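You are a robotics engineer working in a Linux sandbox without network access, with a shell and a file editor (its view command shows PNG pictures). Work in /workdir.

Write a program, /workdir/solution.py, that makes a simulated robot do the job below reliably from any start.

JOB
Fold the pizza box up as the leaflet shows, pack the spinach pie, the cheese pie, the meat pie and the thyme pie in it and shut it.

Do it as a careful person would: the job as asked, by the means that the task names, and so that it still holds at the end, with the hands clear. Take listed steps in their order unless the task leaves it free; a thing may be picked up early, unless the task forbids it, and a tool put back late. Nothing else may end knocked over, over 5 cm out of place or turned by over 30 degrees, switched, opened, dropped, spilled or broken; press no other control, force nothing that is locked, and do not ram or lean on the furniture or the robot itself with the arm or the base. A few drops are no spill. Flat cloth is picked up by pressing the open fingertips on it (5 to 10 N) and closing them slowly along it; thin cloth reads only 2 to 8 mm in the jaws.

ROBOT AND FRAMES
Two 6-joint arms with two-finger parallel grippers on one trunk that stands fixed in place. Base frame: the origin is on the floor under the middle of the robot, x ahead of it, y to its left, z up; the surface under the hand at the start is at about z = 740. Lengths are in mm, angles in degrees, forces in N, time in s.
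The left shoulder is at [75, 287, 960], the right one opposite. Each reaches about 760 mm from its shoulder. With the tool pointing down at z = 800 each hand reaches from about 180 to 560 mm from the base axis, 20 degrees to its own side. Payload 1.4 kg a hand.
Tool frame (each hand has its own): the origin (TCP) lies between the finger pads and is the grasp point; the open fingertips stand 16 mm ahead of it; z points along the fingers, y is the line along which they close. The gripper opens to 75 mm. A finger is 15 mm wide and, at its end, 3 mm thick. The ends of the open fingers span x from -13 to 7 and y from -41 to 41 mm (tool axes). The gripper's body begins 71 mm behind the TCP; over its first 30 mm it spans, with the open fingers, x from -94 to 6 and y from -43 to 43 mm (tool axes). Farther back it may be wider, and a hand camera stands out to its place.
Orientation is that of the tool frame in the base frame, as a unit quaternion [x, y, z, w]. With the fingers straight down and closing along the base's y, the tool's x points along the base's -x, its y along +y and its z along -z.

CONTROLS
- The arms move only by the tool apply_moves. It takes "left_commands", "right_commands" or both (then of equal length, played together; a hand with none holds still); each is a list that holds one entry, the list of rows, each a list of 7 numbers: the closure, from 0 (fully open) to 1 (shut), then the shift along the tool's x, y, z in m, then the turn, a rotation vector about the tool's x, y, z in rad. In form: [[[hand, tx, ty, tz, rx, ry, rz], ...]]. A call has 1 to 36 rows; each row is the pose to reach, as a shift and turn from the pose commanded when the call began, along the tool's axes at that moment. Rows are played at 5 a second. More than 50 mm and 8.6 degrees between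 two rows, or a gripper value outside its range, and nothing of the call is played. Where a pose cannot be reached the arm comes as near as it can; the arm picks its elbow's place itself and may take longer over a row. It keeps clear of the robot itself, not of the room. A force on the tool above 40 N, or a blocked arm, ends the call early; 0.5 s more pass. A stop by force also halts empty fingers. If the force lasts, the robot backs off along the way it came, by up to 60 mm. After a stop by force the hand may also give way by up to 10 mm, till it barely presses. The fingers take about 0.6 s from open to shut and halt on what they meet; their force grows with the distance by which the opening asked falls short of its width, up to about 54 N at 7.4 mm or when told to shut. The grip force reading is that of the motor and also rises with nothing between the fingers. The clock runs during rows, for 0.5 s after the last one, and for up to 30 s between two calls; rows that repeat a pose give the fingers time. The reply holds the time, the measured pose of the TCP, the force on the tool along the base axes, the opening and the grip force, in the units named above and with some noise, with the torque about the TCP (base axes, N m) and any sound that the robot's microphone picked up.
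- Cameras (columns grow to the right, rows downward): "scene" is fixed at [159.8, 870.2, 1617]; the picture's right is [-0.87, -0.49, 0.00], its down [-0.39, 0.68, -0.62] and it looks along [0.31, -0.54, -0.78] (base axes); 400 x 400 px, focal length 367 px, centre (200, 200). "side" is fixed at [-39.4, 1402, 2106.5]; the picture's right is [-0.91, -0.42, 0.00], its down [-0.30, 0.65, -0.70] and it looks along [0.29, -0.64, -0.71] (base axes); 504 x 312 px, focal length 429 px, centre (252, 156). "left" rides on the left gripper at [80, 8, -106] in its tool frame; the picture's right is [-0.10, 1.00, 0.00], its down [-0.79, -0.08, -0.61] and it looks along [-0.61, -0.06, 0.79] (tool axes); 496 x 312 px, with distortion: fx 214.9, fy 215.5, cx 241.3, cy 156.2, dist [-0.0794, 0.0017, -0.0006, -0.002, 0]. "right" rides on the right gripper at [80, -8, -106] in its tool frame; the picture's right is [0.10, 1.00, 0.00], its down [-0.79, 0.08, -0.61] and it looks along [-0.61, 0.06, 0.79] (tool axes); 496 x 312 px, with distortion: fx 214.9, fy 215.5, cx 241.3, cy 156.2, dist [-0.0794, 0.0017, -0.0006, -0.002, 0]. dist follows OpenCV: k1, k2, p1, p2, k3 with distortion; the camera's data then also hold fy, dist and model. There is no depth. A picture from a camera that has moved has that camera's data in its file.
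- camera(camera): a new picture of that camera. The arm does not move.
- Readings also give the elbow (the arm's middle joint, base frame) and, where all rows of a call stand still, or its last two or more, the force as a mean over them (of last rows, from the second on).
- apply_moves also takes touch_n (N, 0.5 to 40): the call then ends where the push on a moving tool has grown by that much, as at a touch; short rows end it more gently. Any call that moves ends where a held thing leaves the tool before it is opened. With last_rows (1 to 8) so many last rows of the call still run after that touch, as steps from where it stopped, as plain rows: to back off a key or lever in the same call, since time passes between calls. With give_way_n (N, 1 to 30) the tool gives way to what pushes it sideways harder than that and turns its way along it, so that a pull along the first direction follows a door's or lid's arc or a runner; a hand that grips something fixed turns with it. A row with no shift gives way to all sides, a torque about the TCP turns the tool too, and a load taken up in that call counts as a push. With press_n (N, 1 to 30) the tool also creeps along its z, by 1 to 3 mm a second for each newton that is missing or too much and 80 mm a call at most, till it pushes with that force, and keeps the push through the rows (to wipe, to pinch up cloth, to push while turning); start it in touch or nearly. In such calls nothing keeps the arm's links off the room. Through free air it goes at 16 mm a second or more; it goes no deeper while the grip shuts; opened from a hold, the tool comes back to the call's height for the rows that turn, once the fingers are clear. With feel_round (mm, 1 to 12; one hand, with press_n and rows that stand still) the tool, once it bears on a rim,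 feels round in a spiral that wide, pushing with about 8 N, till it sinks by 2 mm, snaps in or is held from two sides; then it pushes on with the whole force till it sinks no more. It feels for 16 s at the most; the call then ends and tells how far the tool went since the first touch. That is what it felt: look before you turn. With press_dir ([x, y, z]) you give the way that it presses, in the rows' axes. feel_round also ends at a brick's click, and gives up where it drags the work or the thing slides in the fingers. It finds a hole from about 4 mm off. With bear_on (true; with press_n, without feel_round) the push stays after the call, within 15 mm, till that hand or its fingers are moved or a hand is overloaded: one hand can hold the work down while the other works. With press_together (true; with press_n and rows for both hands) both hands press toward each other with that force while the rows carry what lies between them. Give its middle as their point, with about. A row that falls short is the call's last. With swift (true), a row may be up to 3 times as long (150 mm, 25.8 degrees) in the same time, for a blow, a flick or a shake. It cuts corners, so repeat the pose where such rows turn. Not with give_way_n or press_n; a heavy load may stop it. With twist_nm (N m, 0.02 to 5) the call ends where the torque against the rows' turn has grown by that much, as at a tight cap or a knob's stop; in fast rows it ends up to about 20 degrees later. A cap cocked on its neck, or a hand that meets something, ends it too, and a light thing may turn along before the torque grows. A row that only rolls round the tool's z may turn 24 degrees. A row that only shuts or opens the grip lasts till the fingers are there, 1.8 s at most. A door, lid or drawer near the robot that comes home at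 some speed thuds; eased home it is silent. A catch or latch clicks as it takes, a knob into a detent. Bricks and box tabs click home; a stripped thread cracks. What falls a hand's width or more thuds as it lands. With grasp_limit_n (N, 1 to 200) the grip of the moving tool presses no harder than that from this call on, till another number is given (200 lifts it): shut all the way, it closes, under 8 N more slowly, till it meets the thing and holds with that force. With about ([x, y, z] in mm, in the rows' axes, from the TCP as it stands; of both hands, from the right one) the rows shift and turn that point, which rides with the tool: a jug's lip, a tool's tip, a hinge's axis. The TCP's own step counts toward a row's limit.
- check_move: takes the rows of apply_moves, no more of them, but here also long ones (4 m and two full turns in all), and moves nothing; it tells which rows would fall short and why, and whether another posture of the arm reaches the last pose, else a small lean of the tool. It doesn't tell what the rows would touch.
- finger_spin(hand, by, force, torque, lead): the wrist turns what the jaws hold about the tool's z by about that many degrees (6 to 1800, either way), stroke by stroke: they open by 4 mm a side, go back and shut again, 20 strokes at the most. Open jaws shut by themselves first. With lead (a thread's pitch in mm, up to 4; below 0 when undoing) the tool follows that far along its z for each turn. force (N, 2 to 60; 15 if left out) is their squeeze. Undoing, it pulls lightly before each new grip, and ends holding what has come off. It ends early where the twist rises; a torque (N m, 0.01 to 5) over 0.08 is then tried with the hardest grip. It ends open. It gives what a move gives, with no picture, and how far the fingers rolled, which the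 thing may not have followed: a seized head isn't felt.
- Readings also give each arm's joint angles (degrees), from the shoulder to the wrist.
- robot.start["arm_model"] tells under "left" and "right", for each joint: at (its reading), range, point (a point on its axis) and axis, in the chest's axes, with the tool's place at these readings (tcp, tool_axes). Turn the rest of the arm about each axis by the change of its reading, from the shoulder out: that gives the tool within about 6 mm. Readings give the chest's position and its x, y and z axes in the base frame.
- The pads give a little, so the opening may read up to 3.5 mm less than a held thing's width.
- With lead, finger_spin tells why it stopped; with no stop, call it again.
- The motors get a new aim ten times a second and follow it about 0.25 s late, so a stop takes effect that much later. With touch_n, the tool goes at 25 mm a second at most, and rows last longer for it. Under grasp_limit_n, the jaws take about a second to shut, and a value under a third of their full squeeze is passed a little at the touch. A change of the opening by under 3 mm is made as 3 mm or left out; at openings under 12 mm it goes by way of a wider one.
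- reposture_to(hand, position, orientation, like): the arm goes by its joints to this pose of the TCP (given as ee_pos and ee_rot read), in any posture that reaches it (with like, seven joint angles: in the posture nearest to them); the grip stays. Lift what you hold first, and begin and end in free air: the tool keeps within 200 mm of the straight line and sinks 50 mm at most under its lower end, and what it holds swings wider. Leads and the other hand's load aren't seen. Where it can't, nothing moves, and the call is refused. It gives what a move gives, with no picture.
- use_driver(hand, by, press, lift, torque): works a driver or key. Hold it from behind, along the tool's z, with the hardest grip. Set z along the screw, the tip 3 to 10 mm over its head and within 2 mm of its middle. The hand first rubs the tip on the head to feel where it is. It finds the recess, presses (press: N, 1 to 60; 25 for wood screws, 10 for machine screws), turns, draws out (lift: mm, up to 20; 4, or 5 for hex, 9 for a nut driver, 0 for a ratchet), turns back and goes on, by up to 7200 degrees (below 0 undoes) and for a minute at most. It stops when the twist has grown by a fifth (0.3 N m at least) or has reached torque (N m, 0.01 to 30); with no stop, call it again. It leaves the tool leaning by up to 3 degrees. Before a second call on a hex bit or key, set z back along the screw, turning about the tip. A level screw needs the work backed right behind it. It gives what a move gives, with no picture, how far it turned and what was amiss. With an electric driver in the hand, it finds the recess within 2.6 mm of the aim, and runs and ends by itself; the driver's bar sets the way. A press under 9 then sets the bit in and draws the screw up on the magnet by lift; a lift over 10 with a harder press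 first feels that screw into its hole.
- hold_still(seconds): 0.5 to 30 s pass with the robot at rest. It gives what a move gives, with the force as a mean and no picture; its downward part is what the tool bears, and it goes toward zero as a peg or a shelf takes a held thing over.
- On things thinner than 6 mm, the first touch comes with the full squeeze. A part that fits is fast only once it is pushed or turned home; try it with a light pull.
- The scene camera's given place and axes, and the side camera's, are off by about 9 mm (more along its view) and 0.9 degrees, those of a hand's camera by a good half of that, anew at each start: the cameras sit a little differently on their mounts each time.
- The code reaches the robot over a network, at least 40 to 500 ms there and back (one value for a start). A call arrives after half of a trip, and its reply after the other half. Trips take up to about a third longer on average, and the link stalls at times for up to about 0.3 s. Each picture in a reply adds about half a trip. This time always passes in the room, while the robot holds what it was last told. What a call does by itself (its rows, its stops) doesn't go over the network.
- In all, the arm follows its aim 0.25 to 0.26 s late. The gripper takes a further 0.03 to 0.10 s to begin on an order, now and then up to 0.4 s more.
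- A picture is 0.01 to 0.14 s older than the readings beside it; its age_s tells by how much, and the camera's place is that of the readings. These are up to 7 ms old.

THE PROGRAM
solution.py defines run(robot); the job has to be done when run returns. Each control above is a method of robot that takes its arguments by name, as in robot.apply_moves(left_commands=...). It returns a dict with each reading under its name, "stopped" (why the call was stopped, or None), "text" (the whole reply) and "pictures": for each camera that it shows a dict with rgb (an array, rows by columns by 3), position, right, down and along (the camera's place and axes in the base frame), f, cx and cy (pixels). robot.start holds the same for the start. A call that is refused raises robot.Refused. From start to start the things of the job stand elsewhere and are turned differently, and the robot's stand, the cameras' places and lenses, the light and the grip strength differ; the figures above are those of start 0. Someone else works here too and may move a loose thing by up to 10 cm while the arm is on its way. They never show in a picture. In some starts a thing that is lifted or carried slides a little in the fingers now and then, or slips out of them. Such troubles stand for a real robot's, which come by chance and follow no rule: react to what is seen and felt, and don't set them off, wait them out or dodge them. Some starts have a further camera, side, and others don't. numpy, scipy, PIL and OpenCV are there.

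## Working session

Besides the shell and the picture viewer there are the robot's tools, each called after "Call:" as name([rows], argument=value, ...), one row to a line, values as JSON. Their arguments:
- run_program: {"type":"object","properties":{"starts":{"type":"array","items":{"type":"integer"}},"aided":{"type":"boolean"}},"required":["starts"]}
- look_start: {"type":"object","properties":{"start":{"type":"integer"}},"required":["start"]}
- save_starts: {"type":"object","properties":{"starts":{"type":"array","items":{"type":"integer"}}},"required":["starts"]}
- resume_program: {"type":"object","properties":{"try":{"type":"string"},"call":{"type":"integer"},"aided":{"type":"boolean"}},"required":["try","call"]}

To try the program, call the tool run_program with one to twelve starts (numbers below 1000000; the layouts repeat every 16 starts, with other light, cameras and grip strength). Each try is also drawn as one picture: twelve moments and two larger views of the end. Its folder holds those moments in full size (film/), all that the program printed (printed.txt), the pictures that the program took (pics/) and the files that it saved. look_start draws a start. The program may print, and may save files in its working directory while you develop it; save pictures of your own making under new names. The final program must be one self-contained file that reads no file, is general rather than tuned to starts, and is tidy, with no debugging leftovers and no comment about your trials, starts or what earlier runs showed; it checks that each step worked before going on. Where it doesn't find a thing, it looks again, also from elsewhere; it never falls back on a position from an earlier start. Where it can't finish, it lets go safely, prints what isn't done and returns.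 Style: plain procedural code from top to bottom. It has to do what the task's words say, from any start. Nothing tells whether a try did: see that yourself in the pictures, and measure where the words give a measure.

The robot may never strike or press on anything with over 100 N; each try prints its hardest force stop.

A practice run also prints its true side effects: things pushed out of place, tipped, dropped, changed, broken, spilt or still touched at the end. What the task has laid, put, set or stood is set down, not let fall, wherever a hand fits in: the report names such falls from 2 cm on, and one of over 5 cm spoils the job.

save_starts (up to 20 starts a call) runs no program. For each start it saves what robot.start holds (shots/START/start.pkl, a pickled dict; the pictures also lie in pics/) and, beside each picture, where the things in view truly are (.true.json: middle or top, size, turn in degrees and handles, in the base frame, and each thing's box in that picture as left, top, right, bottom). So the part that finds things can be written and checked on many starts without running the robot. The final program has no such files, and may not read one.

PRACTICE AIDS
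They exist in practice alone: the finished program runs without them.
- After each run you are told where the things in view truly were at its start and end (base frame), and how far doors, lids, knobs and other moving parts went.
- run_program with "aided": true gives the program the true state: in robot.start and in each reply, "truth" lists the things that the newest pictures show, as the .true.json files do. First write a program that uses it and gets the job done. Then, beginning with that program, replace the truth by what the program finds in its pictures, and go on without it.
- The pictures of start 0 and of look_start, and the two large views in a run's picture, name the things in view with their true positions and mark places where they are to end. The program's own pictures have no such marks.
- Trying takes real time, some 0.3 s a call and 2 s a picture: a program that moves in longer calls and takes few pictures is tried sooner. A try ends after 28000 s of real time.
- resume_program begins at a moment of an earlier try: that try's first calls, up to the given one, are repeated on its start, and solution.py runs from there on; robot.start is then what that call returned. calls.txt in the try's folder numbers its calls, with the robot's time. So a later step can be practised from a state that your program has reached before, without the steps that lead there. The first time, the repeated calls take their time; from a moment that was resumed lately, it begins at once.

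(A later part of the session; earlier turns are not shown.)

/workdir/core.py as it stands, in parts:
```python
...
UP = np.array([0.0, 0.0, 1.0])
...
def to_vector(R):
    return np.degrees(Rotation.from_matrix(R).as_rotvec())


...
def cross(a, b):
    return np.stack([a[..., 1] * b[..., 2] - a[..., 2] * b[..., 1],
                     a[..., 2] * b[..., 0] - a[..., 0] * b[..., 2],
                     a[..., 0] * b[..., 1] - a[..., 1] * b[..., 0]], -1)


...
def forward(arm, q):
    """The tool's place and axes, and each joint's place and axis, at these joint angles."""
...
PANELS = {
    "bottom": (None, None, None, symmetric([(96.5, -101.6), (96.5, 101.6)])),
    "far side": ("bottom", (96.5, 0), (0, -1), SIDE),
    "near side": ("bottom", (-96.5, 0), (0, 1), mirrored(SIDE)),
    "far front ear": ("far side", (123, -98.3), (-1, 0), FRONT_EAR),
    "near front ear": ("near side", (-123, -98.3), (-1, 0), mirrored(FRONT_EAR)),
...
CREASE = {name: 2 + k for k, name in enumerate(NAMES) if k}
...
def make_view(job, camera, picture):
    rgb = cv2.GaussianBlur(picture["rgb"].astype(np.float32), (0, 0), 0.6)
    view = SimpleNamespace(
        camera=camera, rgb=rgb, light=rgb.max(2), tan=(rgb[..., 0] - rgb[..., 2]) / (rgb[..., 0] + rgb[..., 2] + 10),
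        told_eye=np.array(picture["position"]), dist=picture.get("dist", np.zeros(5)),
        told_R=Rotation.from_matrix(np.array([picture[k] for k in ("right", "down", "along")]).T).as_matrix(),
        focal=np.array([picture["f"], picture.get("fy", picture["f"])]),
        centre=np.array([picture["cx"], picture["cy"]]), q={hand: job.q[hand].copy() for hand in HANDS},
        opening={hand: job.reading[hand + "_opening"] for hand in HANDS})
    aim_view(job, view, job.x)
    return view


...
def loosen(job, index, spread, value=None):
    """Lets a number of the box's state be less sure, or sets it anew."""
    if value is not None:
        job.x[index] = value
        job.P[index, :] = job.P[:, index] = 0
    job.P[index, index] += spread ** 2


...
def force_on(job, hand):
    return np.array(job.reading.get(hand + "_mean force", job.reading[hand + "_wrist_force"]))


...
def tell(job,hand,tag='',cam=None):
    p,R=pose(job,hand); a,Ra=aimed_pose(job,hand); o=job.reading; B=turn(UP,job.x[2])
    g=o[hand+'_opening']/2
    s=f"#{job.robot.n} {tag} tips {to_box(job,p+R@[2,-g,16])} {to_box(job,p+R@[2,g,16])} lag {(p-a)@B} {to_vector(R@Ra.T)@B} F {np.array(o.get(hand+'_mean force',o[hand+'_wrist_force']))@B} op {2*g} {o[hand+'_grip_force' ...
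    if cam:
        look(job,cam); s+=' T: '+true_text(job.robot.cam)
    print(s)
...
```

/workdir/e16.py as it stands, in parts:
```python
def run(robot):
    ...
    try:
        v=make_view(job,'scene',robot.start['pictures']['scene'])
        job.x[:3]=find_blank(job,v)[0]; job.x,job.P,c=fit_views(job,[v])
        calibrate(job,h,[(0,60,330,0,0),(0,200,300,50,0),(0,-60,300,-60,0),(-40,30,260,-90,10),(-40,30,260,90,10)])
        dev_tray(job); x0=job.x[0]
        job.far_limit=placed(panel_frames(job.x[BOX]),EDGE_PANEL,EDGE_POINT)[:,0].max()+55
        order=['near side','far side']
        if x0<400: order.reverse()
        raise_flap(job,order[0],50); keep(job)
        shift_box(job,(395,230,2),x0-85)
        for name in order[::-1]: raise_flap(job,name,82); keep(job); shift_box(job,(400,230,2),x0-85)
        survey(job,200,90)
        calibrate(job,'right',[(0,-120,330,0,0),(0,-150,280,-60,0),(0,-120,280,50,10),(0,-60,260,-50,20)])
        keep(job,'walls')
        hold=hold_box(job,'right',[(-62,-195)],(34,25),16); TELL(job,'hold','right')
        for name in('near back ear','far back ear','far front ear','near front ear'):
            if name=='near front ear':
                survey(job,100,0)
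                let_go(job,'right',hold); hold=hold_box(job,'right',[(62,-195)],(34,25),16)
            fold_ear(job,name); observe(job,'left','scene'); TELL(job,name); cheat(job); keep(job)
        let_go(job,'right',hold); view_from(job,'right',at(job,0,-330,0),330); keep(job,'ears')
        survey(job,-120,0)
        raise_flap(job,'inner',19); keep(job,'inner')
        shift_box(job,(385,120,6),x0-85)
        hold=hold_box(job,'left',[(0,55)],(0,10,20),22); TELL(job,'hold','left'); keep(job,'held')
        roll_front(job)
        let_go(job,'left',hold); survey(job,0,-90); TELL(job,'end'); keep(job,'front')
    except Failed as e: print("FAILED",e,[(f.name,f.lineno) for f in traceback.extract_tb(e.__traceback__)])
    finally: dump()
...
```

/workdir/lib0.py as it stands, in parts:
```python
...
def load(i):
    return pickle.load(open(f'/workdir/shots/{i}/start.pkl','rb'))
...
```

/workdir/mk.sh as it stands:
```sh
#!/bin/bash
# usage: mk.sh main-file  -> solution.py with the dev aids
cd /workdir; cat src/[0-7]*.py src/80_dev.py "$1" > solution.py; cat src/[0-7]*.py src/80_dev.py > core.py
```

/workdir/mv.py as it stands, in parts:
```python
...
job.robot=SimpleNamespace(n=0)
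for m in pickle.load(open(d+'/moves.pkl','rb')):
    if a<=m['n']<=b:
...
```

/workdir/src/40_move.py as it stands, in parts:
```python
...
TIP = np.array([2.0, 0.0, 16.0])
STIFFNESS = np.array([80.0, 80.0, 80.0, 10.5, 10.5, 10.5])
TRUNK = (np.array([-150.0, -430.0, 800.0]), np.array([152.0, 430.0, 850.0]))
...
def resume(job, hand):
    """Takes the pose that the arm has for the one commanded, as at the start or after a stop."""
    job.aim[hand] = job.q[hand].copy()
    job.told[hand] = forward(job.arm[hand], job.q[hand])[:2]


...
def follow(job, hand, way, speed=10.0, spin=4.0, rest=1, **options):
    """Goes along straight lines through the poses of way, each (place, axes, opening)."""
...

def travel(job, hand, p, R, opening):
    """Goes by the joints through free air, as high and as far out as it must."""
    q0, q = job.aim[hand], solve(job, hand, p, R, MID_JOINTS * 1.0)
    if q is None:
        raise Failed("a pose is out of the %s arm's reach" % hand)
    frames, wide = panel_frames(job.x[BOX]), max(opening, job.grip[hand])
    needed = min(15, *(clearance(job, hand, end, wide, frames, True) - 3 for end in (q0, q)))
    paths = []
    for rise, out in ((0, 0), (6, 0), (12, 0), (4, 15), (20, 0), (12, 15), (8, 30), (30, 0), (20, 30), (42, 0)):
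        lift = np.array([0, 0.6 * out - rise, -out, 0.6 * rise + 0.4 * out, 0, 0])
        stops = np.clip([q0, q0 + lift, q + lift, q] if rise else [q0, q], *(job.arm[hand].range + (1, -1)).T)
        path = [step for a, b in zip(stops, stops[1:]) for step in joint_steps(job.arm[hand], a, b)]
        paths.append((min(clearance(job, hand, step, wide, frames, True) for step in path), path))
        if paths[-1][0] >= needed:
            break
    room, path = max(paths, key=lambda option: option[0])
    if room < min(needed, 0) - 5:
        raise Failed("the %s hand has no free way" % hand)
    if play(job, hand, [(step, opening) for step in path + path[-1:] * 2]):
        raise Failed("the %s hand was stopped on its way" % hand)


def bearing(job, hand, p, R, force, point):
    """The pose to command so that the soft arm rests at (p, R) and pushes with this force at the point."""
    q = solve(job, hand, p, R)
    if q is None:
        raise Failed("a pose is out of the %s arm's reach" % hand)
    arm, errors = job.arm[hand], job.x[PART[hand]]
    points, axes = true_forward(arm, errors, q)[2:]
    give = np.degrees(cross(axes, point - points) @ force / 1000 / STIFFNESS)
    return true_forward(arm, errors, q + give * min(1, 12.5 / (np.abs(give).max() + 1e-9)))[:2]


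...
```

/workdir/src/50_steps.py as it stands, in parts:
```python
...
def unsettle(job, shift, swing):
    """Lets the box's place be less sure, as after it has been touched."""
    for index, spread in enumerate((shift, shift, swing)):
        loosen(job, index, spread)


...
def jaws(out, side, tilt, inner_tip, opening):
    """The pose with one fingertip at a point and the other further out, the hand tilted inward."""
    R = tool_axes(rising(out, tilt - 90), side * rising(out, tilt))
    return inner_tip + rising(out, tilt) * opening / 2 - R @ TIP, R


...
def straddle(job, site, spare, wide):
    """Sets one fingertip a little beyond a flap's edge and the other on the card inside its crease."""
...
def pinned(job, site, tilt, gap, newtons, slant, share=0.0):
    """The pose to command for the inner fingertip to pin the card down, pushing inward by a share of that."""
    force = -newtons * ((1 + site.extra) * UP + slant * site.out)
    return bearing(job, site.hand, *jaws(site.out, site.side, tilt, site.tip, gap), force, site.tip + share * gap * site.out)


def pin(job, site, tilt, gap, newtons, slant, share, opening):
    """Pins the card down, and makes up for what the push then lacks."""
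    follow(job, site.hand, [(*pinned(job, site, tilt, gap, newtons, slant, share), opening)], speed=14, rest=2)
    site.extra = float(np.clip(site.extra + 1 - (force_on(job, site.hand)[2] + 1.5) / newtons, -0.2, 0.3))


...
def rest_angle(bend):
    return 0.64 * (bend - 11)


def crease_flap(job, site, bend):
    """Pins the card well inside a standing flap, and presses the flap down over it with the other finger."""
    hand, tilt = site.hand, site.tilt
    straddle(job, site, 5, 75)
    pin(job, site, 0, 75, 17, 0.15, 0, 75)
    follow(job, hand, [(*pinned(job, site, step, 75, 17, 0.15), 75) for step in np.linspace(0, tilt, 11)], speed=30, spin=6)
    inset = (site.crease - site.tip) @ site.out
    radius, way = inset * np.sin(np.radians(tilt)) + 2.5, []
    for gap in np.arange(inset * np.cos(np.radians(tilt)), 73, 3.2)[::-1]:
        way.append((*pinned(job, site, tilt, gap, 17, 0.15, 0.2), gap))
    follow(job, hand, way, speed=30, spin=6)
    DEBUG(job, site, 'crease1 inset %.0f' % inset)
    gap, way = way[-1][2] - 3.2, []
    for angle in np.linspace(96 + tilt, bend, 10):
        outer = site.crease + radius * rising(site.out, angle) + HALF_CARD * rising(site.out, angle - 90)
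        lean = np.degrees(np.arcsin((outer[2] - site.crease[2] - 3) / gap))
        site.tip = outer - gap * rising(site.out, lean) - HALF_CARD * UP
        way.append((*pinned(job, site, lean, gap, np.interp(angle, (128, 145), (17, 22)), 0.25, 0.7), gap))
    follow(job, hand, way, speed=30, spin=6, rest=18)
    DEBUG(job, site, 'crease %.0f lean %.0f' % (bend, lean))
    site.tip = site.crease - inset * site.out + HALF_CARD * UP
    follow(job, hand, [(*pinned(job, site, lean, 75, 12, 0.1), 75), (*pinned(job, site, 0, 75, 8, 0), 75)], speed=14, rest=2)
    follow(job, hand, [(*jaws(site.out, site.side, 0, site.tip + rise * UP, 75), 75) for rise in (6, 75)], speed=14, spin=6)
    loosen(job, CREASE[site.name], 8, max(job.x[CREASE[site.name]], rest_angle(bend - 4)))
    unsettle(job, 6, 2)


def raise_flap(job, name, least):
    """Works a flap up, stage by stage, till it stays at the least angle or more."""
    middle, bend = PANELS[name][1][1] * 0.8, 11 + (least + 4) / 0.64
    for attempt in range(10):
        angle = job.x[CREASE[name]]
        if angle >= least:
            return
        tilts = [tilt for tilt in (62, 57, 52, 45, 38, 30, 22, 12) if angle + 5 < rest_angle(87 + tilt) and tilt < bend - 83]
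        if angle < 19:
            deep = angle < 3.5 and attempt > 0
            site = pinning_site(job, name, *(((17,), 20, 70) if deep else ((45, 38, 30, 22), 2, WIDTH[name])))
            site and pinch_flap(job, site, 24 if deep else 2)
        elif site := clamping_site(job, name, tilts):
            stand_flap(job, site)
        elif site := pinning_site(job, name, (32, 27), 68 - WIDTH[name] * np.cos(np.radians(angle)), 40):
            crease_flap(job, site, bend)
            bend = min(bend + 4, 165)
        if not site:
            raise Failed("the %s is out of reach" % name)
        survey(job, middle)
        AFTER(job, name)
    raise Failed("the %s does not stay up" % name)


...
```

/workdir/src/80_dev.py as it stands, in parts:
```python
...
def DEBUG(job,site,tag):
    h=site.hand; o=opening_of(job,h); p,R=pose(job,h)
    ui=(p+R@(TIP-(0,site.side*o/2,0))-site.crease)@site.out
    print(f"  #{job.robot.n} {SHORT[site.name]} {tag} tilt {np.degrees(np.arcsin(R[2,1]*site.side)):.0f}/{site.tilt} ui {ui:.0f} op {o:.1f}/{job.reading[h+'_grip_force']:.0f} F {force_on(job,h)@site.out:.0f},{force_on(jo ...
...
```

```bash
cd /workdir && sed -n 88,102p runs/028_start9/calls.txt; cat > t.py <<'E'
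from core import *
import glob
# all moves that open the jaws from a grip: lag before and after
for d in sorted(glob.glob('runs/02[6-8]*')):
    job=SimpleNamespace(**pickle.load(open(glob.glob(d+'/state*')[0],'rb')))
    M=pickle.load(open(d+'/moves.pkl','rb'))
    for a,m in zip(M,M[1:]):
        h=m['hand']
        if a['hand']==h and a['read'][h+'_grip_force']>10 and m['read'][h+'_opening']>a['read'][h+'_opening']+8 and a['read'][h+'_opening']<8:
            L=[]
            for k in (a,m,M[min(M.index(m)+1,len(M)-1)] if 0 else [x for x in M if x['n']>m['n']][0]):
                p,R,pts,_=forward(job.arm[h],k['q']); pa,Ra,pta,_=forward(job.arm[h],k['aim']); L.append('%s %.1f F%.0f'%(pa-p,np.linalg.norm(to_vector(R.T@Ra)),np.linalg.norm(k['read'][h+'_wrist_force'])))
            print(d[5:],m['n'],' | '.join(L))
E
python3 t.py | cut -c1-200
```

```text
88 93.2 s check_move
89 95.5 s apply_moves
90 95.7 s check_move
91 99.9 s apply_moves
92 100.1 s check_move
93 101.2 s apply_moves
94 101.3 s check_move
95 102.4 s apply_moves
96 102.6 s check_move
97 104.4 s apply_moves
98 104.5 s check_move
99 106.2 s apply_moves
100 106.4 s check_move
101 108.2 s apply_moves
102 108.4 s camera
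026_start10 101 [-1.4  0.4 -1.1] 0.8 F1 | [ 0.  -1.   1.3] 0.3 F1 | [ 1.1 -1.1  2.3] 0.4 F0
026_start10 221 [-1.1  0.1 -4.7] 0.6 F3 | [ 0.2  1.3 -1.7] 0.3 F1 | [ 1.4 -0.1  3.6] 0.5 F1
026_start10 422 [-0.8 -1.4 -1.8] 1.1 F1 | [0.7 0.  1.5] 0.5 F0 | [2.3 0.5 3.9] 0.4 F2
026_start10 540 [-1.2 -1.  -4.3] 0.6 F3 | [ 0.8 -1.  -1. ] 0.7 F2 | [1.8 0.2 5. ] 0.4 F1
026_start10 774 [8.5 0.5 2.7] 2.5 F3 | [12.2  5.2  6. ] 3.7 F1 | [12.1  4.5 12.8] 4.8 F1
026_start15 103 [-6.9 -1.6 -3.2] 2.1 F3 | [ 1.5 -0.8  4.2] 0.7 F1 | [ 1.8 -0.8  6.2] 0.8 F1
026_start15 308 [-1.3 -2.2 -4.4] 0.9 F2 | [ 0.6 -1.1  2.5] 0.6 F1 | [1.3 0.9 6.7] 0.9 F1
026_start15 399 [ 0.4 -3.   1.8] 0.3 F1 | [ 1.1 -0.3  0.4] 0.6 F1 | [1.7 0.5 7.4] 0.6 F1
027_start10 69 [-1.6  0.7 -2.4] 0.9 F1 | [-0.4  0.   0.3] 0.4 F1 | [ 0.6 -1.   2.7] 0.4 F1
027_start10 89 [-6.9  2.  -1.3] 1.6 F2 | [-4.1  1.6 -0.5] 1.0 F1 | [ 2. -1.  1.] 0.5 F1
027_start10 150 [-1.8  0.4 -5.2] 0.3 F4 | [-0.3  0.8 -0.7] 0.4 F1 | [2.4 1.6 3.7] 0.8 F2
027_start13 100 [-3.   1.3 -2.6] 1.2 F2 | [ 0.6 -0.9  2.1] 0.4 F2 | [ 2.2 -1.   4.1] 0.6 F1
027_start13 122 [-12.9   0.7  -3.8] 3.0 F2 | [-2.8 -0.6 -0.2] 1.0 F1 | [ 2.3 -2.4  2.6] 0.8 F1
027_start13 187 [-1.   1.  -5.2] 0.6 F4 | [-0.2  0.1 -2.6] 0.6 F2 | [ 1.4 -0.5  5.6] 0.4 F1
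027_start9 98 [-0.7  0.5 -2. ] 0.5 F3 | [-0.2  1.  -1.1] 0.4 F1 | [ 1.9 -0.4  3.2] 0.6 F1
027_start9 118 [ 6.4  1.  -0.4] 1.4 F2 | [1.4 2.1 0.4] 0.2 F1 | [1.8 0.5 3.6] 0.5 F1
027_start9 177 [-8.7  2.  -3.6] 2.4 F4 | [0.5 1.1 0.6] 0.4 F1 | [2.3 1.1 1.8] 0.5 F1
028_start10 68 [ 1.4  0.7 -0.6] 0.2 F1 | [ 1.3  0.6 -0.6] 0.2 F0 | [ 3.  -1.5  1.3] 0.4 F1
028_start10 95 [-3.5  0.3 -0.9] 0.7 F3 | [ 1.  -1.1  0.3] 0.2 F1 | [ 1.6 -2.1  2.3] 0.2 F1
028_start10 117 [-25.5   0.7 -10. ] 6.3 F8 | [-1.9  0.  -0.2] 0.9 F1 | [ 2.  -1.5  1.3] 0.8 F1
028_start10 182 [ 1.5  1.4 -2.2] 0.5 F2 | [-0.7 -0.4 -1.9] 0.3 F1 | [ 1.6 -0.1  3.6] 0.5 F1
028_start10 211 [-3.1  0.3 -1.1] 0.5 F1 | [ 0.4  0.6 -0.2] 0.2 F1 | [1.9 0.5 1.6] 0.4 F2
028_start9 75 [ 5.6 -0.8 -1.3] 0.9 F2 | [ 1.7 -0.7 -1.2] 0.4 F1 | [ 2.2 -1.1  3.7] 0.6 F1
028_start9 97 [ 15.2   1.2 -13.7] 3.6 F7 | [ 15.3   1.5 -14. ] 3.6 F0 | [-1.1  0.7  6.8] 4.2 F1
028_start9 131 [  7.4   0.2 -31.4] 5.8 F7 | [ 15.2   1.3 -24.8] 7.9 F1 | [ -0.4   2.5 -10. ] 3.9 F1
028_start9 294 [  6.1   8.7 -26.3] 5.2 F11 | [  0.7   3.6 -13.9] 4.1 F1 | [ -3.9   4.7 -11.9] 3.1 F1
028_start9 395 [  0.3   1.2 -25. ] 4.4 F7 | [ -0.6   7.5 -13.4] 3.9 F1 | [ -1.9   6.8 -12.1] 3.3 F1
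028_start9 430 [  8.3   9.9 -26.4] 5.3 F9 | [ -1.6   4.8 -16. ] 3.5 F1 | [ -5.6   6.2 -13.7] 3.0 F2
```

```bash
cd /workdir && cat > t.py <<'E'
from core import *
import glob
np.set_printoptions(precision=2)
for d in sorted(glob.glob('runs/02[7-8]*')):
    job=SimpleNamespace(**pickle.load(open(glob.glob(d+'/state*')[0],'rb')))
    M=pickle.load(open(d+'/moves.pkl','rb')); A=[];B=[];N=[]
    for m in M:
        h=m['hand']
        if m['stop'] or (d.endswith('028_start9') and m['n']>95): continue
        p,R,pts,ax=forward(job.arm[h],m['q']); F=np.array(m['read'].get(h+'_mean force',m['read'][h+'_wrist_force'])); T=np.array(m['read'][h+'_wrist_torque'])
        tau=-(cross(ax,p-pts)@F/1000+ax@T); A.append(tau); B.append(m['aim']-m['q']); N.append(m['n'])
    A=np.array(A);B=np.array(B)
    K=np.array([np.degrees((A[:,j]@A[:,j])/(A[:,j]@B[:,j])) for j in range(6)])
    res=B-np.degrees(A/K); free=np.abs(B).max(1)<1.5
    print(d,len(A),'K',K,'res sd',res.std(0),'max',np.abs(res).max(0),'\n    free: lag sd',B[free].std(0),'res sd',res[free].std(0), 'mean',res[free].mean(0))
print([k for k in m['read']])
E
python3 t.py | cut -c1-260
```

```text
runs/027_start10 100 K [225.54  82.29  80.52  15.03  11.06  12.13] res sd [0.25 0.75 0.41 1.89 0.61 0.36] max [0.73 2.2  1.66 4.82 1.66 1.04] 
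    free: lag sd [0.19 0.47 0.4  0.52 0.26 0.26] res sd [0.19 0.45 0.33 1.32 0.5  0.3 ] mean [-0.1   0.08 -0.07  0.08 -0.16 -0.1 ]
runs/027_start13 164 K [169.82  95.72  99.81  17.03  12.23  13.09] res sd [0.21 0.9  0.49 1.86 0.6  0.39] max [0.54 2.59 1.46 4.75 2.04 1.02] 
    free: lag sd [0.17 0.64 0.47 0.62 0.34 0.27] res sd [0.18 0.64 0.41 1.4  0.57 0.41] mean [-0.01 -0.1  -0.24  0.06  0.19  0.02]
runs/027_start9 124 K [176.68  80.38  78.28  14.53  10.7   12.95] res sd [0.18 0.58 0.4  1.61 0.55 0.33] max [0.73 2.57 2.28 4.88 1.95 0.99] 
    free: lag sd [0.18 0.5  0.35 0.48 0.2  0.26] res sd [0.18 0.46 0.31 1.33 0.45 0.31] mean [-0.01  0.04  0.02  0.09  0.05 -0.03]
runs/028_start10 188 K [218.6   76.29  88.51  11.02  10.4   11.71] res sd [0.19 0.49 0.37 1.63 0.51 0.31] max [0.57 1.39 1.27 6.35 1.76 1.01] 
    free: lag sd [0.21 0.52 0.46 0.5  0.29 0.26] res sd [0.21 0.46 0.38 1.53 0.47 0.28] mean [ 0.06  0.19 -0.08  0.16 -0.02  0.07]
runs/028_start9 36 K [135.39  78.13  75.45  19.93  12.29  14.12] res sd [0.16 0.49 0.48 1.57 0.48 0.39] max [0.41 1.25 1.08 3.46 1.67 0.87] 
    free: lag sd [0.16 0.48 0.44 0.42 0.13 0.26] res sd [0.15 0.5  0.53 1.02 0.38 0.31] mean [ 0.04  0.09  0.04 -0.07 -0.12 -0.1 ]
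['stopped', 'time', 'left_ee_pos', 'left_ee_rot', 'left_wrist_force', 'left_mean force', 'left_wrist_torque', 'left_opening', 'left_grip_force', 'left_joint angles', 'left_elbow', 'right_ee_pos', 'right_ee_rot', 'right_wrist_force', 'right_mean force', 'right_
```

```bash
cd /workdir && cat > t.py <<'E'
from core import *
import glob
rows=[]
for d in sorted(glob.glob('runs/02[6-8]*')):
    job=SimpleNamespace(**pickle.load(open(glob.glob(d+'/state*')[0],'rb')))
    for m in pickle.load(open(d+'/moves.pkl','rb')):
        h=m['hand']; p,R,pts,ax=forward(job.arm[h],m['q']); pa,Ra,_,_=forward(job.arm[h],m['aim'])
        rows.append((np.linalg.norm(pa-p),np.linalg.norm(to_vector(R.T@Ra)),d[5:],m['n'],m['aim']-m['q'],m['read'][h+'_wrist_force'],(m['stop'] or '')[:50],m['read'][h+'_opening']))
rows.sort(key=lambda r:-r[0])
for r in rows[:44]: print('%.0f mm %.1f deg'%r[:2],*r[2:])
E
python3 t.py | cut -c1-200
```

```text
157 mm 30.1 deg 026_start10 562 [-0.6  5.5  4.  20.  -1.   2.8] [1.8, -0.3, 1.4] stopped in row 36 (left hand): the arm was blocked 27.2
140 mm 23.1 deg 027_start13 211 [ 1.2  4.3  7.8 10.4 -5.   3.1] [1.5, -1.0, 0.9] stopped in row 4 (left hand): the force on the too 61.2
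136 mm 25.6 deg 026_start10 589 [-0.6  4.9  4.1 16.2 -1.4  2.3] [1.0, 0.5, 1.8] stopped in row 36 (left hand): the arm was blocked 26.8
131 mm 25.0 deg 026_start10 616 [-0.3  5.   3.8 15.7 -1.5  2.7] [1.0, 1.3, 0.8] stopped in row 36 (left hand): the arm was blocked 27.4
126 mm 23.4 deg 026_start10 272 [  0.8   6.4   3.7  11.2 -10.4   3.8] [1.6, 1.3, 22.0]  28.0
125 mm 23.1 deg 026_start10 301 [  0.7   6.4   3.9  10.5 -10.7   3.5] [0.5, 1.8, 21.9]  27.8
124 mm 22.7 deg 026_start10 243 [  0.9   6.3   4.   10.3 -10.2   3.6] [0.6, 1.5, 20.6]  27.4
124 mm 21.6 deg 026_start10 475 [-0.4  6.9  4.1  9.8 -3.6  2.4] [3.9, 1.2, 21.1]  41.6
124 mm 23.0 deg 026_start10 328 [  0.9   6.3   3.7  10.8 -10.4   3.6] [2.0, 2.4, 21.3]  27.4
122 mm 23.3 deg 026_start10 643 [-0.2  4.6  3.7 14.5 -2.3  2.5] [1.6, 0.5, 1.4] stopped in row 36 (left hand): the arm was blocked 27.8
122 mm 19.9 deg 026_start10 158 [ 0.5  7.7  4.7  6.  -7.3  2.7] [1.8, 0.9, 24.1]  49.6
120 mm 23.3 deg 027_start10 203 [ 0.6  3.5  4.  15.2 -5.8  3.3] [1.6, -0.1, 0.6] stopped in row 36 (left hand): the arm was blocked 25.6
118 mm 23.8 deg 027_start9 288 [ 0.5  3.3  3.5 16.2 -6.9  3.3] [1.7, -0.9, 1.2] stopped in row 36 (left hand): the arm was blocked 19.5
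117 mm 22.1 deg 027_start13 240 [ 0.1  4.6  3.6 13.3 -5.1  2.4] [0.6, 0.2, -0.3] stopped in row 36 (left hand): the arm was blocked 22.5
117 mm 17.0 deg 027_start13 151 [ 0.4  8.3  4.9  2.3  6.4 -0.9] [1.6, -0.1, 23.3]  54.6
117 mm 22.5 deg 027_start13 269 [ 0.4  4.6  3.  14.4 -4.3  3.1] [0.7, 0.3, 0.4] stopped in row 36 (left hand): the arm was blocked 19.2
112 mm 21.7 deg 027_start13 327 [ 0.3  4.2  3.1 13.8 -5.1  2.9] [0.9, -0.1, 0.4] stopped in row 36 (left hand): the arm was blocked 16.5
110 mm 20.6 deg 027_start13 298 [ 0.1  4.   3.6 12.4 -4.5  2.6] [0.3, 0.0, 0.3] stopped in row 36 (left hand): the arm was blocked 13.2
110 mm 16.3 deg 027_start13 149 [ 0.3  8.   4.2  2.9  5.8 -1. ] [2.6, 0.1, 21.8]  55.5
108 mm 15.4 deg 026_start10 185 [ 0.4  8.6  4.5  1.2  5.6 -0.7] [1.7, -0.2, 24.9]  54.8
107 mm 20.1 deg 027_start13 414 [ 0.3  4.2  3.2 12.  -5.4  2.9] [1.7, -0.2, 0.1] stopped in row 36 (left hand): the arm was blocked 16.8
107 mm 20.2 deg 027_start13 356 [ 0.1  3.8  3.4 12.3 -5.1  2.7] [0.9, -0.2, 0.2] stopped in row 36 (left hand): the arm was blocked 14.7
105 mm 15.0 deg 026_start10 187 [ 0.3  8.1  4.6  1.3  5.3 -0.7] [2.3, 0.0, 22.7]  53.2
105 mm 19.6 deg 027_start13 385 [ 0.5  4.1  3.3 11.6 -4.7  2.9] [0.6, 0.3, 0.1] stopped in row 36 (left hand): the arm was blocked 17.1
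104 mm 15.6 deg 026_start10 504 [-0.3  8.8  3.7  1.8 -6.1  0.6] [2.1, -0.6, 23.6]  44.8
103 mm 15.4 deg 026_start10 471 [-0.2  8.5  3.9  1.7 -5.9  0.6] [2.9, -0.4, 26.0]  66.8
102 mm 16.1 deg 026_start15 334 [ 1.3  6.9  3.8  2.7 -9.5  3. ] [0.2, 3.9, 22.2]  47.9
102 mm 15.0 deg 026_start10 506 [-0.3  8.2  4.2  1.3 -5.8  0.6] [2.7, -0.5, 23.3]  44.0
101 mm 17.1 deg 026_start15 423 [  1.7   6.    4.1   1.1 -13.7   4.5] [-1.8, 3.5, 23.8]  26.6
100 mm 13.9 deg 026_start10 156 [ 0.2  8.4  4.2  0.  -5.9  0.5] [4.5, 0.9, 23.2]  64.0
100 mm 19.0 deg 027_start10 174 [ 0.5  3.7  3.4 11.2 -4.9  2.3] [4.7, 0.7, 12.9]  35.0
100 mm 14.0 deg 026_start10 154 [ 0.2  8.5  3.9  0.2 -5.9  0.6] [2.5, 0.1, 22.7]  66.2
99 mm 14.6 deg 028_start10 142 [ 0.   8.7  3.4  1.1 -5.8  0.9] [6.5, -0.7, 24.2]  55.8
99 mm 18.8 deg 027_start10 232 [ 0.2  4.4  3.2 10.8 -3.5  3.1] [2.0, -0.9, 1.6] stopped in row 36 (left hand): the arm was blocked 16.0
98 mm 14.1 deg 028_start10 144 [ 0.2  7.8  4.7  0.2 -5.8  1. ] [4.7, -0.2, 23.0]  53.4
98 mm 17.0 deg 027_start13 209 [ 0.3  4.9  3.2  8.4 -3.6  2.3] [2.1, 0.0, 14.5]  73.8
97 mm 14.6 deg 026_start10 473 [-0.3  7.9  3.8  1.7 -5.5  0.6] [3.7, 0.5, 22.9]  66.0
97 mm 14.3 deg 027_start10 116 [ 0.1  8.1  4.2  0.5 -6.1  0.8] [4.9, -1.0, 24.4]  54.0
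96 mm 18.6 deg 027_start9 259 [ 0.5  3.7  3.2 11.2 -4.9  2.5] [4.8, 1.1, 12.7]  32.6
95 mm 14.1 deg 027_start10 114 [ 0.   8.1  4.1  0.4 -6.1  0.9] [2.7, 0.1, 23.3]  55.2
91 mm 16.0 deg 027_start13 153 [-0.2  4.3  1.7  9.3  3.3 -2.2] [-3.9, 0.2, 14.6]  48.6
90 mm 12.9 deg 028_start9 37 [ 0.3  7.7  4.3 -0.4 -5.6  0.7] [-1.8, 0.7, 25.6]  54.6
90 mm 10.9 deg 026_start15 365 [ 1.   6.8  5.6 -2.6 -4.5  0.6] [-0.2, 5.3, 22.6]  45.4
89 mm 12.9 deg 027_start9 37 [ 0.3  7.9  3.9 -0.2 -5.7  0.5] [1.2, 0.4, 23.8]  54.6
```

```bash
cd /workdir && python3 - <<'E'
s=open('src/50_steps.py').read()
a=s.index('def crease_flap'); b=s.index('def raise_flap')
s=s[:a]+'''def crease_flap(job, site, bend):
    """Pins the card well inside a standing flap, and bends the flap down over it by closing the jaws."""
    hand, tilt = site.hand, site.tilt
    straddle(job, site, 5, 75)
    pin(job, site, 0, 75, 17, 0.1, 0, 75)
    follow(job, hand, [(*pinned(job, site, step, 75, 14, 0.1), 75) for step in np.linspace(0, tilt, 11)], speed=30, spin=6)
    inset = (site.crease - site.tip) @ site.out
    radius, way = inset * np.sin(np.radians(tilt)) + 2, []
    last = np.sqrt(inset ** 2 + radius ** 2 + 2 * inset * radius * np.cos(np.radians(bend)))
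    for gap in np.arange(last, 72, 3.2)[::-1]:
        angle = np.arccos(np.clip((gap ** 2 - inset ** 2 - radius ** 2) / (2 * inset * radius), -1, 0))
        past = max(np.degrees(angle) - 90 - tilt, 0)
        lean = np.degrees(np.arcsin(radius * np.sin(angle) / gap)) - 2 if past else tilt
        way.append((*pinned(job, site, lean, gap, np.interp(gap - last, (18, 30), (21, 16)), 0.28, past / 90), gap - 1))
    ease_off = (*pinned(job, site, lean, gap, 15, 0.1), 75)
    follow(job, hand, way + way[-1:] * (28 - len(way)) + [ease_off], speed=45, spin=8, rest=0)
    DEBUG(job, site, 'crease %.0f inset %.0f last %.1f lean %.0f' % (bend, inset, last, lean))
    follow(job, hand, [(*pinned(job, site, 0, 75, 8, 0), 75)], speed=14, rest=0)
    follow(job, hand, [(*jaws(site.out, site.side, 0, site.tip + rise * UP, 75), 75) for rise in (6, 75)], speed=14, spin=6)
    loosen(job, CREASE[site.name], 8, max(job.x[CREASE[site.name]], rest_angle(bend - 4)))
    unsettle(job, 6, 2)


'''+s[b:]
s=s.replace('''def raise_flap(job, name, least):
    """Works a flap up, stage by stage, till it stays at the least angle or more."""
    middle, bend = PANELS[name][1][1] * 0.8, 11 + (least + 4) / 0.64''','''def raise_flap(job, name, least, wish):
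    """Works a flap up toward the angle wished, stage by stage, till it stays at the least angle or more."""
    middle, bend = PANELS[name][1][1] * 0.8, 11 + wish / 0.64''')
s=s.replace("bend = min(bend + 4, 165)","bend = min(bend + 6, 172)")
open('src/50_steps.py','w').write(s)
s=open('src/40_move.py').read()
s=s.replace("min(1, 12.5 / (np.abs(give).max() + 1e-9))","min(1, 21 / (np.abs(give).max() + 1e-9))").replace("[80.0, 80.0, 80.0, 10.5, 10.5, 10.5]","[160.0, 80.0, 80.0, 12.0, 10.5, 11.0]")
s=s.replace('''def travel(job, hand, p, R, opening):
    """Goes by the joints through free air, as high and as far out as it must."""
''','''def travel(job, hand, p, R, opening):
    """Goes by the joints through free air, as high and as far out as it must."""
    if np.abs(job.aim[hand] - job.q[hand]).max() > 2:
        resume(job, hand)
''')
open('src/40_move.py','w').write(s)
s=open('e16.py').read()
s=s.replace("order[0],50)","order[0],50,88)").replace("name,82)","name,77,88)").replace("'inner',19)","'inner',19,20)")
open('e16.py','w').write(s)
E
./mk.sh e16.py; python3 dry.py 9 10 13 -v
```

```text
9 dry ok, seconds 521.0 cpu 7
tray 4 [ 485.5 -241.5  753.2]
10 dry ok, seconds 520.0 cpu 7
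tray 4 [ 628.  -112.   753.2]
13 dry ok, seconds 571.6 cpu 10
tray 4 [ 428.  -300.8  753.2]
```

```bash
cd /workdir && sed -i 's/ease_off = (\*pinned(job, site, lean, gap, 15, 0.1), 75)/ease_off = (*pinned(job, site, lean, 75, 12, 0.1), 75)/' src/50_steps.py && ./mk.sh e16.py; python3 dry.py 9 -v
```

```text
9 dry ok, seconds 521.2 cpu 6
tray 4 [ 485.5 -241.5  753.2]
```

Call:
run_program(starts=[10,9], aided=true)

```text
start 10: the program ran to its end; ended at 751 s after 677 calls; force stops 0; side effects: pie box inner is still touched; picture: runs/029_start10/film.png
truly, at the start (base frame, mm): pizza box middle [417.0, 198.0, 741.0], turned 7.0 degrees; spinach pie middle [574.0, -129.0, 754.0], turned -25.0 degrees; pizza box inside top [416.0, 199.0, 743.0], turned 7.0 degrees; cheese pie middle [683.0, -93.0, 753.0], turned 147.0 degrees; meat pie middle [640.0, -171.0, 753.0], turned -34.0 degrees; thyme pie middle [615.0, -55.0, 753.0], turned -21.0 degrees; pizza box left side middle [294.0, 183.0, 741.0], turned to 0.0 degrees (shut 90.0, open 0.0); pizza box left front ear middle [310.0, 56.0, 741.0], turned to -0.0 degrees (shut 90.0, open 0.0); pizza box front wall middle [432.0, 70.0, 741.0], turned to -0.0 degrees (shut 90.0, open 0.0); pizza box wall top middle [436.0, 41.0, 741.0], turned to -0.0 degrees (shut 90.0, open 0.0); pizza box left back ear middle [279.0, 309.0, 741.0], turned to 0.0 degrees (shut 90.0, open 0.0); pizza box back wall middle [401.0, 325.0, 741.0], turned to -0.0 degrees (shut 90.0, open 0.0); pizza box inner wall middle [439.0, 12.0, 741.0], turned to 0.0 degrees (shut 90.0, open 0.0); pizza box right side middle [539.0, 213.0, 741.0], turned to 0.0 degrees (shut 90.0, open 0.0); red tin middle [460.0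, -680.0, 760.0], turned -96.0 degrees; pizza box right front ear middle [554.0, 86.0, 741.0], turned to -0.0 degrees (shut 90.0, open 0.0)
truly, at the end (base frame, mm): pizza box middle [384.0, 140.0, 742.0], turned 5.0 degrees; spinach pie middle [574.0, -129.0, 754.0], turned -25.0 degrees; pizza box inside top [384.0, 142.0, 744.0], turned 5.0 degrees; cheese pie middle [683.0, -93.0, 753.0], turned 147.0 degrees; meat pie middle [640.0, -171.0, 753.0], turned -34.0 degrees; thyme pie middle [615.0, -55.0, 753.0], turned -21.0 degrees; pizza box inner wall middle [396.0, 10.0, 823.0], turned to 14.0 degrees (shut 90.0, open 0.0); pizza box wall top middle [395.0, 15.0, 794.0], turned to 2.0 degrees (shut 90.0, open 0.0); pizza box left front ear middle [316.0, 33.0, 777.0], turned to 85.3 degrees (shut 90.0, open 0.0); pizza box front wall middle [394.0, 27.0, 767.0], turned to 64.6 degrees (shut 90.0, open 0.0); pizza box right front ear middle [463.0, 46.0, 772.0], turned to 85.6 degrees (shut 90.0, open 0.0); pizza box left back ear middle [298.0, 234.0, 776.0], turned to 84.2 degrees (shut 90.0, open 0.0); pizza box right back ear middle [445.0, 247.0, 771.0], turned to 84.0 degrees (shut 90.0, open 0.0); pizza box left side middle [279.0, 131.0, 767.0], turned to 70.9 degrees (shut 90.0, open 0.0); pizza box right side middle [483.0, 149.0, 769.0], turned to 84.6 degrees (shut 90.0, open 0.0); pizza box back wall middle [373.0, 268.0, 741.0], turned to 0.3 degrees (shut 90.0, open 0.0)
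truly, parts that move: pizza box left side turns from 90 (shut) to 0 (open) degrees: 0 at the start, 0 to 126.1 on the way, 70.9 at the end; pizza box left front ear turns from 90 (shut) to 0 (open) degrees: -0 at the start, -0 to 145.9 on the way, 85.3 at the end; pizza box front wall turns from 90 (shut) to 0 (open) degrees: -0 at the start, -1.7 to 90.5 on the way, 64.6 at the end; pizza box wall top turns from 90 (shut) to 0 (open) degrees: -0 at the start, -2.6 to 9.4 on the way, 2 at the end; pizza box left back ear turns from 90 (shut) to 0 (open) degrees: 0 at the start, -0.3 to 145.1 on the way, 84.2 at the end; pizza box back wall turns from 90 (shut) to 0 (open) degrees: -0 at the start, -1.4 to 0.5 on the way, 0.3 at the end; pizza box inner wall turns from 90 (shut) to 0 (open) degrees: 0 at the start, -0.2 to 44.2 on the way, 14 at the end; pizza box right side turns from 90 (shut) to 0 (open) degrees: 0 at the start, 0 to 149.9 on the way, 84.6 at the end
0.7   53.6] lag [ -5.6  -8.  -10.1] [-2.   1.4 -0.7] F [-0.7 -1.7 -1.2] op 1.8 0.0
     T: inner=38.4 top=8.9 fbe=84.1 nbe=84.3 front=18.8 nfe=84.6 fs=86.8 ns=80.0 ffe=84.4 | [386.0, 119.0, 741.0] 6.0 tilt 0
#641 front tips [ -45.9 -140.1   87.5] [ -46.1 -138.5   88.3] lag [ -5.5 -10.1  -9.2] [-2.   1.2 -0.5] F [-1.9 -1.8 -1.5] op 1.8 0.0
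     T: inner=35.4 top=8.2 fbe=84.1 nfe=84.6 nbe=84.3 front=53.0 fs=86.5 ns=80.0 ffe=84.8 | [386.0, 119.0, 741.0] 6.0 tilt 0
#645 front tips [ -43.7 -102.8   90. ] [-45.7 -74.7  97.5] lag [-1.5 -5.5  0.6] [-0.7 -0.  -0. ] F [-3.  -3.3  0.8] op 29.2 0.1
     T: inner=34.0 top=7.1 fbe=84.1 nfe=90.5 nbe=84.3 front=90.2 fs=85.6 ns=79.5 ffe=89.7 | [386.0, 119.0, 741.0] 6.0 tilt 0
#649 front tips [ -51.  -127.7   56.5] [-51.9 -65.5  58.2] lag [ 2.8 -7.3  3.2] [-1.1 -0.7  0. ] F [-0.7 -1.7  0.9] op 62.2 0.2
     T: nfe=85.5 inner=23.6 top=2.0 front=67.0 fbe=84.1 nbe=84.3 fs=85.6 ns=79.5 ffe=86.4 | [386.0, 119.0, 741.0] 6.0 tilt 0
#653 front tips [ -61.5 -142.7   35.6] [-61.8 -80.9  30.4] lag [ 1.5 -0.6  4.5] [ 0.2 -0.3 -0.1] F [ 0.8 -0.1  0.4] op 62.0 0.9
     T: nfe=85.5 top=1.9 front=59.2 inner=24.4 fbe=84.1 nbe=84.3 fs=85.6 ns=79.5 ffe=85.3 | [386.0, 119.0, 741.0] 6.0 tilt 0
#657 front tips [ -63.3 -134.2   27.5] [-63.3 -93.6  23.2] lag [ -2.2 -11.6  11.8] [-2.2  0.6 -0.3] F [-0.7 -1.1  4.4] op 40.8 1.2
     T: nfe=85.5 front=62.4 top=3.2 inner=27.4 fbe=84.1 nbe=84.3 fs=85.4 ns=79.5 ffe=85.6 | [386.0, 119.0, 741.0] 6.0 tilt 0
#661 front tips [ -61.7 -115.4   32.5] [ -61.6 -101.6   31.5] lag [ -9.3 -11.2  22. ] [-2.6  2.  -0.3] F [-4.5 -4.  10.9] op 13.8 2.9
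     T: nfe=86.6 top=-2.6 front=81.9 inner=11.6 fbe=84.1 nbe=84.3 fs=84.8 ns=71.4 ffe=88.4 | [386.0, 120.0, 741.0] 6.0 tilt 0
#665 front shut tips [ -60.2 -106.    33.6] [ -60.2 -100.8   33.5] lag [-14.3  -7.1  15.9] [-1.5  3.2 -0.3] F [-3.9 -3.2  8.4] op 5.2 58.0
     T: nfe=89.9 top=-1.7 front=90.5 fbe=84.1 nbe=84.3 fs=84.7 ns=70.9 ffe=90.0 | [386.0, 120.0, 741.0] 6.0 tilt 0
#669 front open tips [ -62.  -123.7   34.8] [-61.8 -83.6  33.6] lag [-16.   -7.3  16.6] [-1.7  3.4 -0.2] F [-0.5 -0.9  0.1] op 40.2 0.0
     T: nfe=85.5 top=1.0 front=73.7 inner=12.5 fbe=84.1 nbe=84.3 fs=84.7 ns=70.9 ffe=87.1 | [386.0, 120.0, 741.0] 6.0 tilt 0
   #677 stopped in row 4 (left hand): the arm was blocked (arm near the other arm); the commanded pose is now the measured one []
FAILED the left hand was stopped on its way [('run', 1314), ('survey', 770), ('view_from', 755), ('travel', 683)]

start 9: the program ran to its end; ended at 714 s after 681 calls; force stops 0; side effects: pie box inner is still touched; picture: runs/029_start9/film.png
truly, at the start (base frame, mm): pizza box middle [359.0, 180.0, 741.0], turned 1.0 degrees; spinach pie middle [542.0, -238.0, 754.0], turned 141.0 degrees; pizza box inside top [359.0, 182.0, 743.0], turned 1.0 degrees; cheese pie middle [427.0, -247.0, 753.0], turned -47.0 degrees; meat pie middle [489.0, -181.0, 753.0], turned 132.0 degrees; thyme pie middle [484.0, -300.0, 753.0], turned 145.0 degrees; pizza box left front ear middle [237.0, 51.0, 741.0], turned to -0.0 degrees (shut 90.0, open 0.0); pizza box front wall middle [360.0, 52.0, 741.0], turned to -0.0 degrees (shut 90.0, open 0.0); pizza box wall top middle [361.0, 22.0, 741.0], turned to -0.0 degrees (shut 90.0, open 0.0); pizza box inner wall middle [361.0, -7.0, 741.0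], turned to 0.0 degrees (shut 90.0, open 0.0); pizza box left side middle [236.0, 179.0, 741.0], turned to 0.0 degrees (shut 90.0, open 0.0); pizza box right front ear middle [483.0, 54.0, 741.0], turned to -0.0 degrees (shut 90.0, open 0.0); red tin middle [410.0, -830.0, 760.0], turned -96.0 degrees; pizza box left back ear middle [235.0, 307.0, 741.0], turned to 0.0 degrees (shut 90.0, open 0.0); pizza box right side middle [482.0, 181.0, 741.0], turned to 0.0 degrees (shut 90.0, open 0.0); pizza box back wall middle [358.0, 308.0, 741.0], turned to -0.0 degrees (shut 90.0, open 0.0)
truly, at the end (base frame, mm): pizza box middle [379.0, 148.0, 742.0], turned 7.0 degrees; spinach pie middle [542.0, -238.0, 754.0], turned 141.0 degrees; pizza box inside top [379.0, 150.0, 743.0], turned 7.0 degrees; cheese pie middle [427.0, -247.0, 753.0], turned -47.0 degrees; meat pie middle [489.0, -181.0, 753.0], turned 132.0 degrees; thyme pie middle [484.0, -300.0, 753.0], turned 145.0 degrees; pizza box inner wall middle [396.0, 21.0, 822.0], turned to 21.6 degrees (shut 90.0, open 0.0); pizza box left front ear middle [315.0, 39.0, 776.0], turned to 85.2 degrees (shut 90.0, open 0.0); pizza box wall top middle [395.0, 23.0, 793.0], turned to 1.2 degrees (shut 90.0, open 0.0); pizza box front wall middle [394.0, 36.0, 766.0], turned to 64.4 degrees (shut 90.0, open 0.0); pizza box right side middle [478.0, 161.0, 768.0], turned to 84.3 degrees (shut 90.0, open 0.0); pizza box right back ear middle [436.0, 258.0, 771.0], turned to 83.8 degrees (shut 90.0, open 0.0); pizza box right front ear middle [462.0, 58.0, 771.0], turned to 85.4 degrees (shut 90.0, open 0.0); pizza box left side middle [275.0, 135.0, 767.0], turned to 70.2 degrees (shut 90.0, open 0.0); pizza box left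 back ear middle [289.0, 239.0, 776.0], turned to 84.3 degrees (shut 90.0, open 0.0); pizza box back wall middle [363.0, 276.0, 741.0], turned to 0.0 degrees (shut 90.0, open 0.0)
truly, parts that move: pizza box left front ear turns from 90 (shut) to 0 (open) degrees: -0 at the start, -0 to 146 on the way, 85.2 at the end; pizza box front wall turns from 90 (shut) to 0 (open) degrees: -0 at the start, -2 to 90.4 on the way, 64.4 at the end; pizza box wall top turns from 90 (shut) to 0 (open) degrees: -0 at the start, -2.9 to 8.4 on the way, 1.2 at the end; pizza box inner wall turns from 90 (shut) to 0 (open) degrees: 0 at the start, 0 to 47.3 on the way, 21.6 at the end; pizza box left side turns from 90 (shut) to 0 (open) degrees: 0 at the start, 0 to 125.7 on the way, 70.2 at the end; pizza box right front ear turns from 90 (shut) to 0 (open) degrees: -0 at the start, -29.1 to 145.3 on the way, 85.4 at the end; pizza box left back ear turns from 90 (shut) to 0 (open) degrees: 0 at the start, 0 to 145.5 on the way, 84.3 at the end; pizza box right side turns from 90 (shut) to 0 (open) degrees: 0 at the start, 0 to 148.6 on the way, 84.3 at the end
 tips [ -46.9 -181.5   54. ] [ -47.5 -178.5   56.1] lag [-6.9 -7.7 -9.8] [-1.9  1.6 -0.5] F [-2.7 -2.1 -1.9] op 3.7 0.0
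     T: inner=38.4 top=8.4 fbe=83.9 nbe=84.4 front=19.2 nfe=84.7 fs=86.2 ns=80.4 ffe=85.0 | [377.0, 131.0, 741.0] 7.0 tilt 0
#647 front tips [ -46.6 -140.7   88. ] [ -47.  -137.4   89.6] lag [ -6.3 -10.6  -8.7] [-2.3  1.4 -0.2] F [-1.5 -1.8 -0.7] op 3.7 0.1
     T: inner=37.2 top=8.0 fbe=83.9 nfe=84.7 nbe=84.4 front=50.9 fs=86.1 ns=80.4 ffe=85.0 | [377.0, 131.0, 741.0] 7.0 tilt 0
#651 front tips [ -43.8 -102.    91.4] [-45.7 -74.3  99. ] lag [-1.7 -4.9  1.7] [-0.5 -0.2 -0. ] F [-1.3 -2.6 -0.6] op 28.8 0.0
     T: inner=36.2 top=7.3 fbe=83.9 nfe=89.1 nbe=84.4 front=87.8 fs=85.4 ns=79.8 ffe=89.3 | [377.0, 131.0, 741.0] 7.0 tilt 0
#655 front tips [ -49.9 -129.    56.2] [-50.6 -67.1  57.6] lag [ 3.7 -8.7  2.3] [-1.5 -0.7 -0.2] F [ 1.6 -0.7 -0.8] op 61.9 0.6
     T: nfe=85.5 inner=24.5 top=2.0 front=63.8 fbe=83.9 nbe=84.4 fs=85.3 ns=79.8 ffe=85.8 | [377.0, 131.0, 741.0] 7.0 tilt 0
#659 front tips [ -59.7 -142.2   35.4] [-60.2 -80.6  30.2] lag [ 2.9 -0.1  4. ] [ 0.2 -0.3  0.1] F [ 0.1 -0.6  0.3] op 61.8 0.8
     T: nfe=85.5 top=2.0 front=57.8 inner=25.6 fbe=83.9 nbe=84.4 fs=85.3 ns=79.8 ffe=85.1 | [377.0, 131.0, 741.0] 7.0 tilt 0
#663 front tips [ -61.5 -133.8   27.3] [-61.7 -93.5  22.9] lag [ -0.7 -11.2  11.5] [-2.3  0.3 -0. ] F [-1.6 -2.7  4.7] op 40.5 0.9
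     T: nfe=85.5 front=60.8 top=3.3 inner=29.0 fbe=83.9 nbe=84.4 fs=85.2 ns=79.8 ffe=85.2 | [377.0, 131.0, 741.0] 7.0 tilt 0
   #667 stopped in row 8 (right hand): the held thing left the tool; the commanded pose is now the measured one []
#667 front tips [ -60.7 -112.9   34.6] [ -60.7 -100.4   33.9] lag [0. 0. 0.] [0. 0. 0.] F [ 0.2  0.6 -0.8] op 12.5 2.9
     T: nfe=86.8 top=-2.8 front=82.7 inner=11.4 fbe=83.9 nbe=84.4 fs=84.5 ns=70.7 ffe=88.5 | [377.0, 131.0, 742.0] 7.0 tilt 0
#671 front shut tips [ -58.2 -103.3   34. ] [-58.2 -98.2  33.9] lag [-12.4  -4.6  16.3] [-1.   3.1  0.3] F [-2.  -3.   9.8] op 5.1 59.6
     T: nfe=89.9 top=-2.9 front=90.4 inner=10.3 fbe=83.9 nbe=84.3 ns=70.2 fs=84.5 ffe=90.0 | [378.0, 132.0, 741.0] 7.0 tilt 0
#675 front open tips [ -59.  -121.7   35.1] [-59.3 -81.6  34.4] lag [-13.2  -5.4  17.2] [-1.1  3.3  0.3] F [-0.8 -0.9  0.1] op 40.1 0.5
     T: nfe=85.4 front=71.1 inner=17.4 fbe=83.8 nbe=84.3 fs=84.5 ns=70.2 ffe=86.7 | [377.0, 134.0, 742.0] 7.0 tilt 0
FAILED the left hand has no free way [('run', 1314), ('survey', 770), ('view_from', 755), ('travel', 681)]
```

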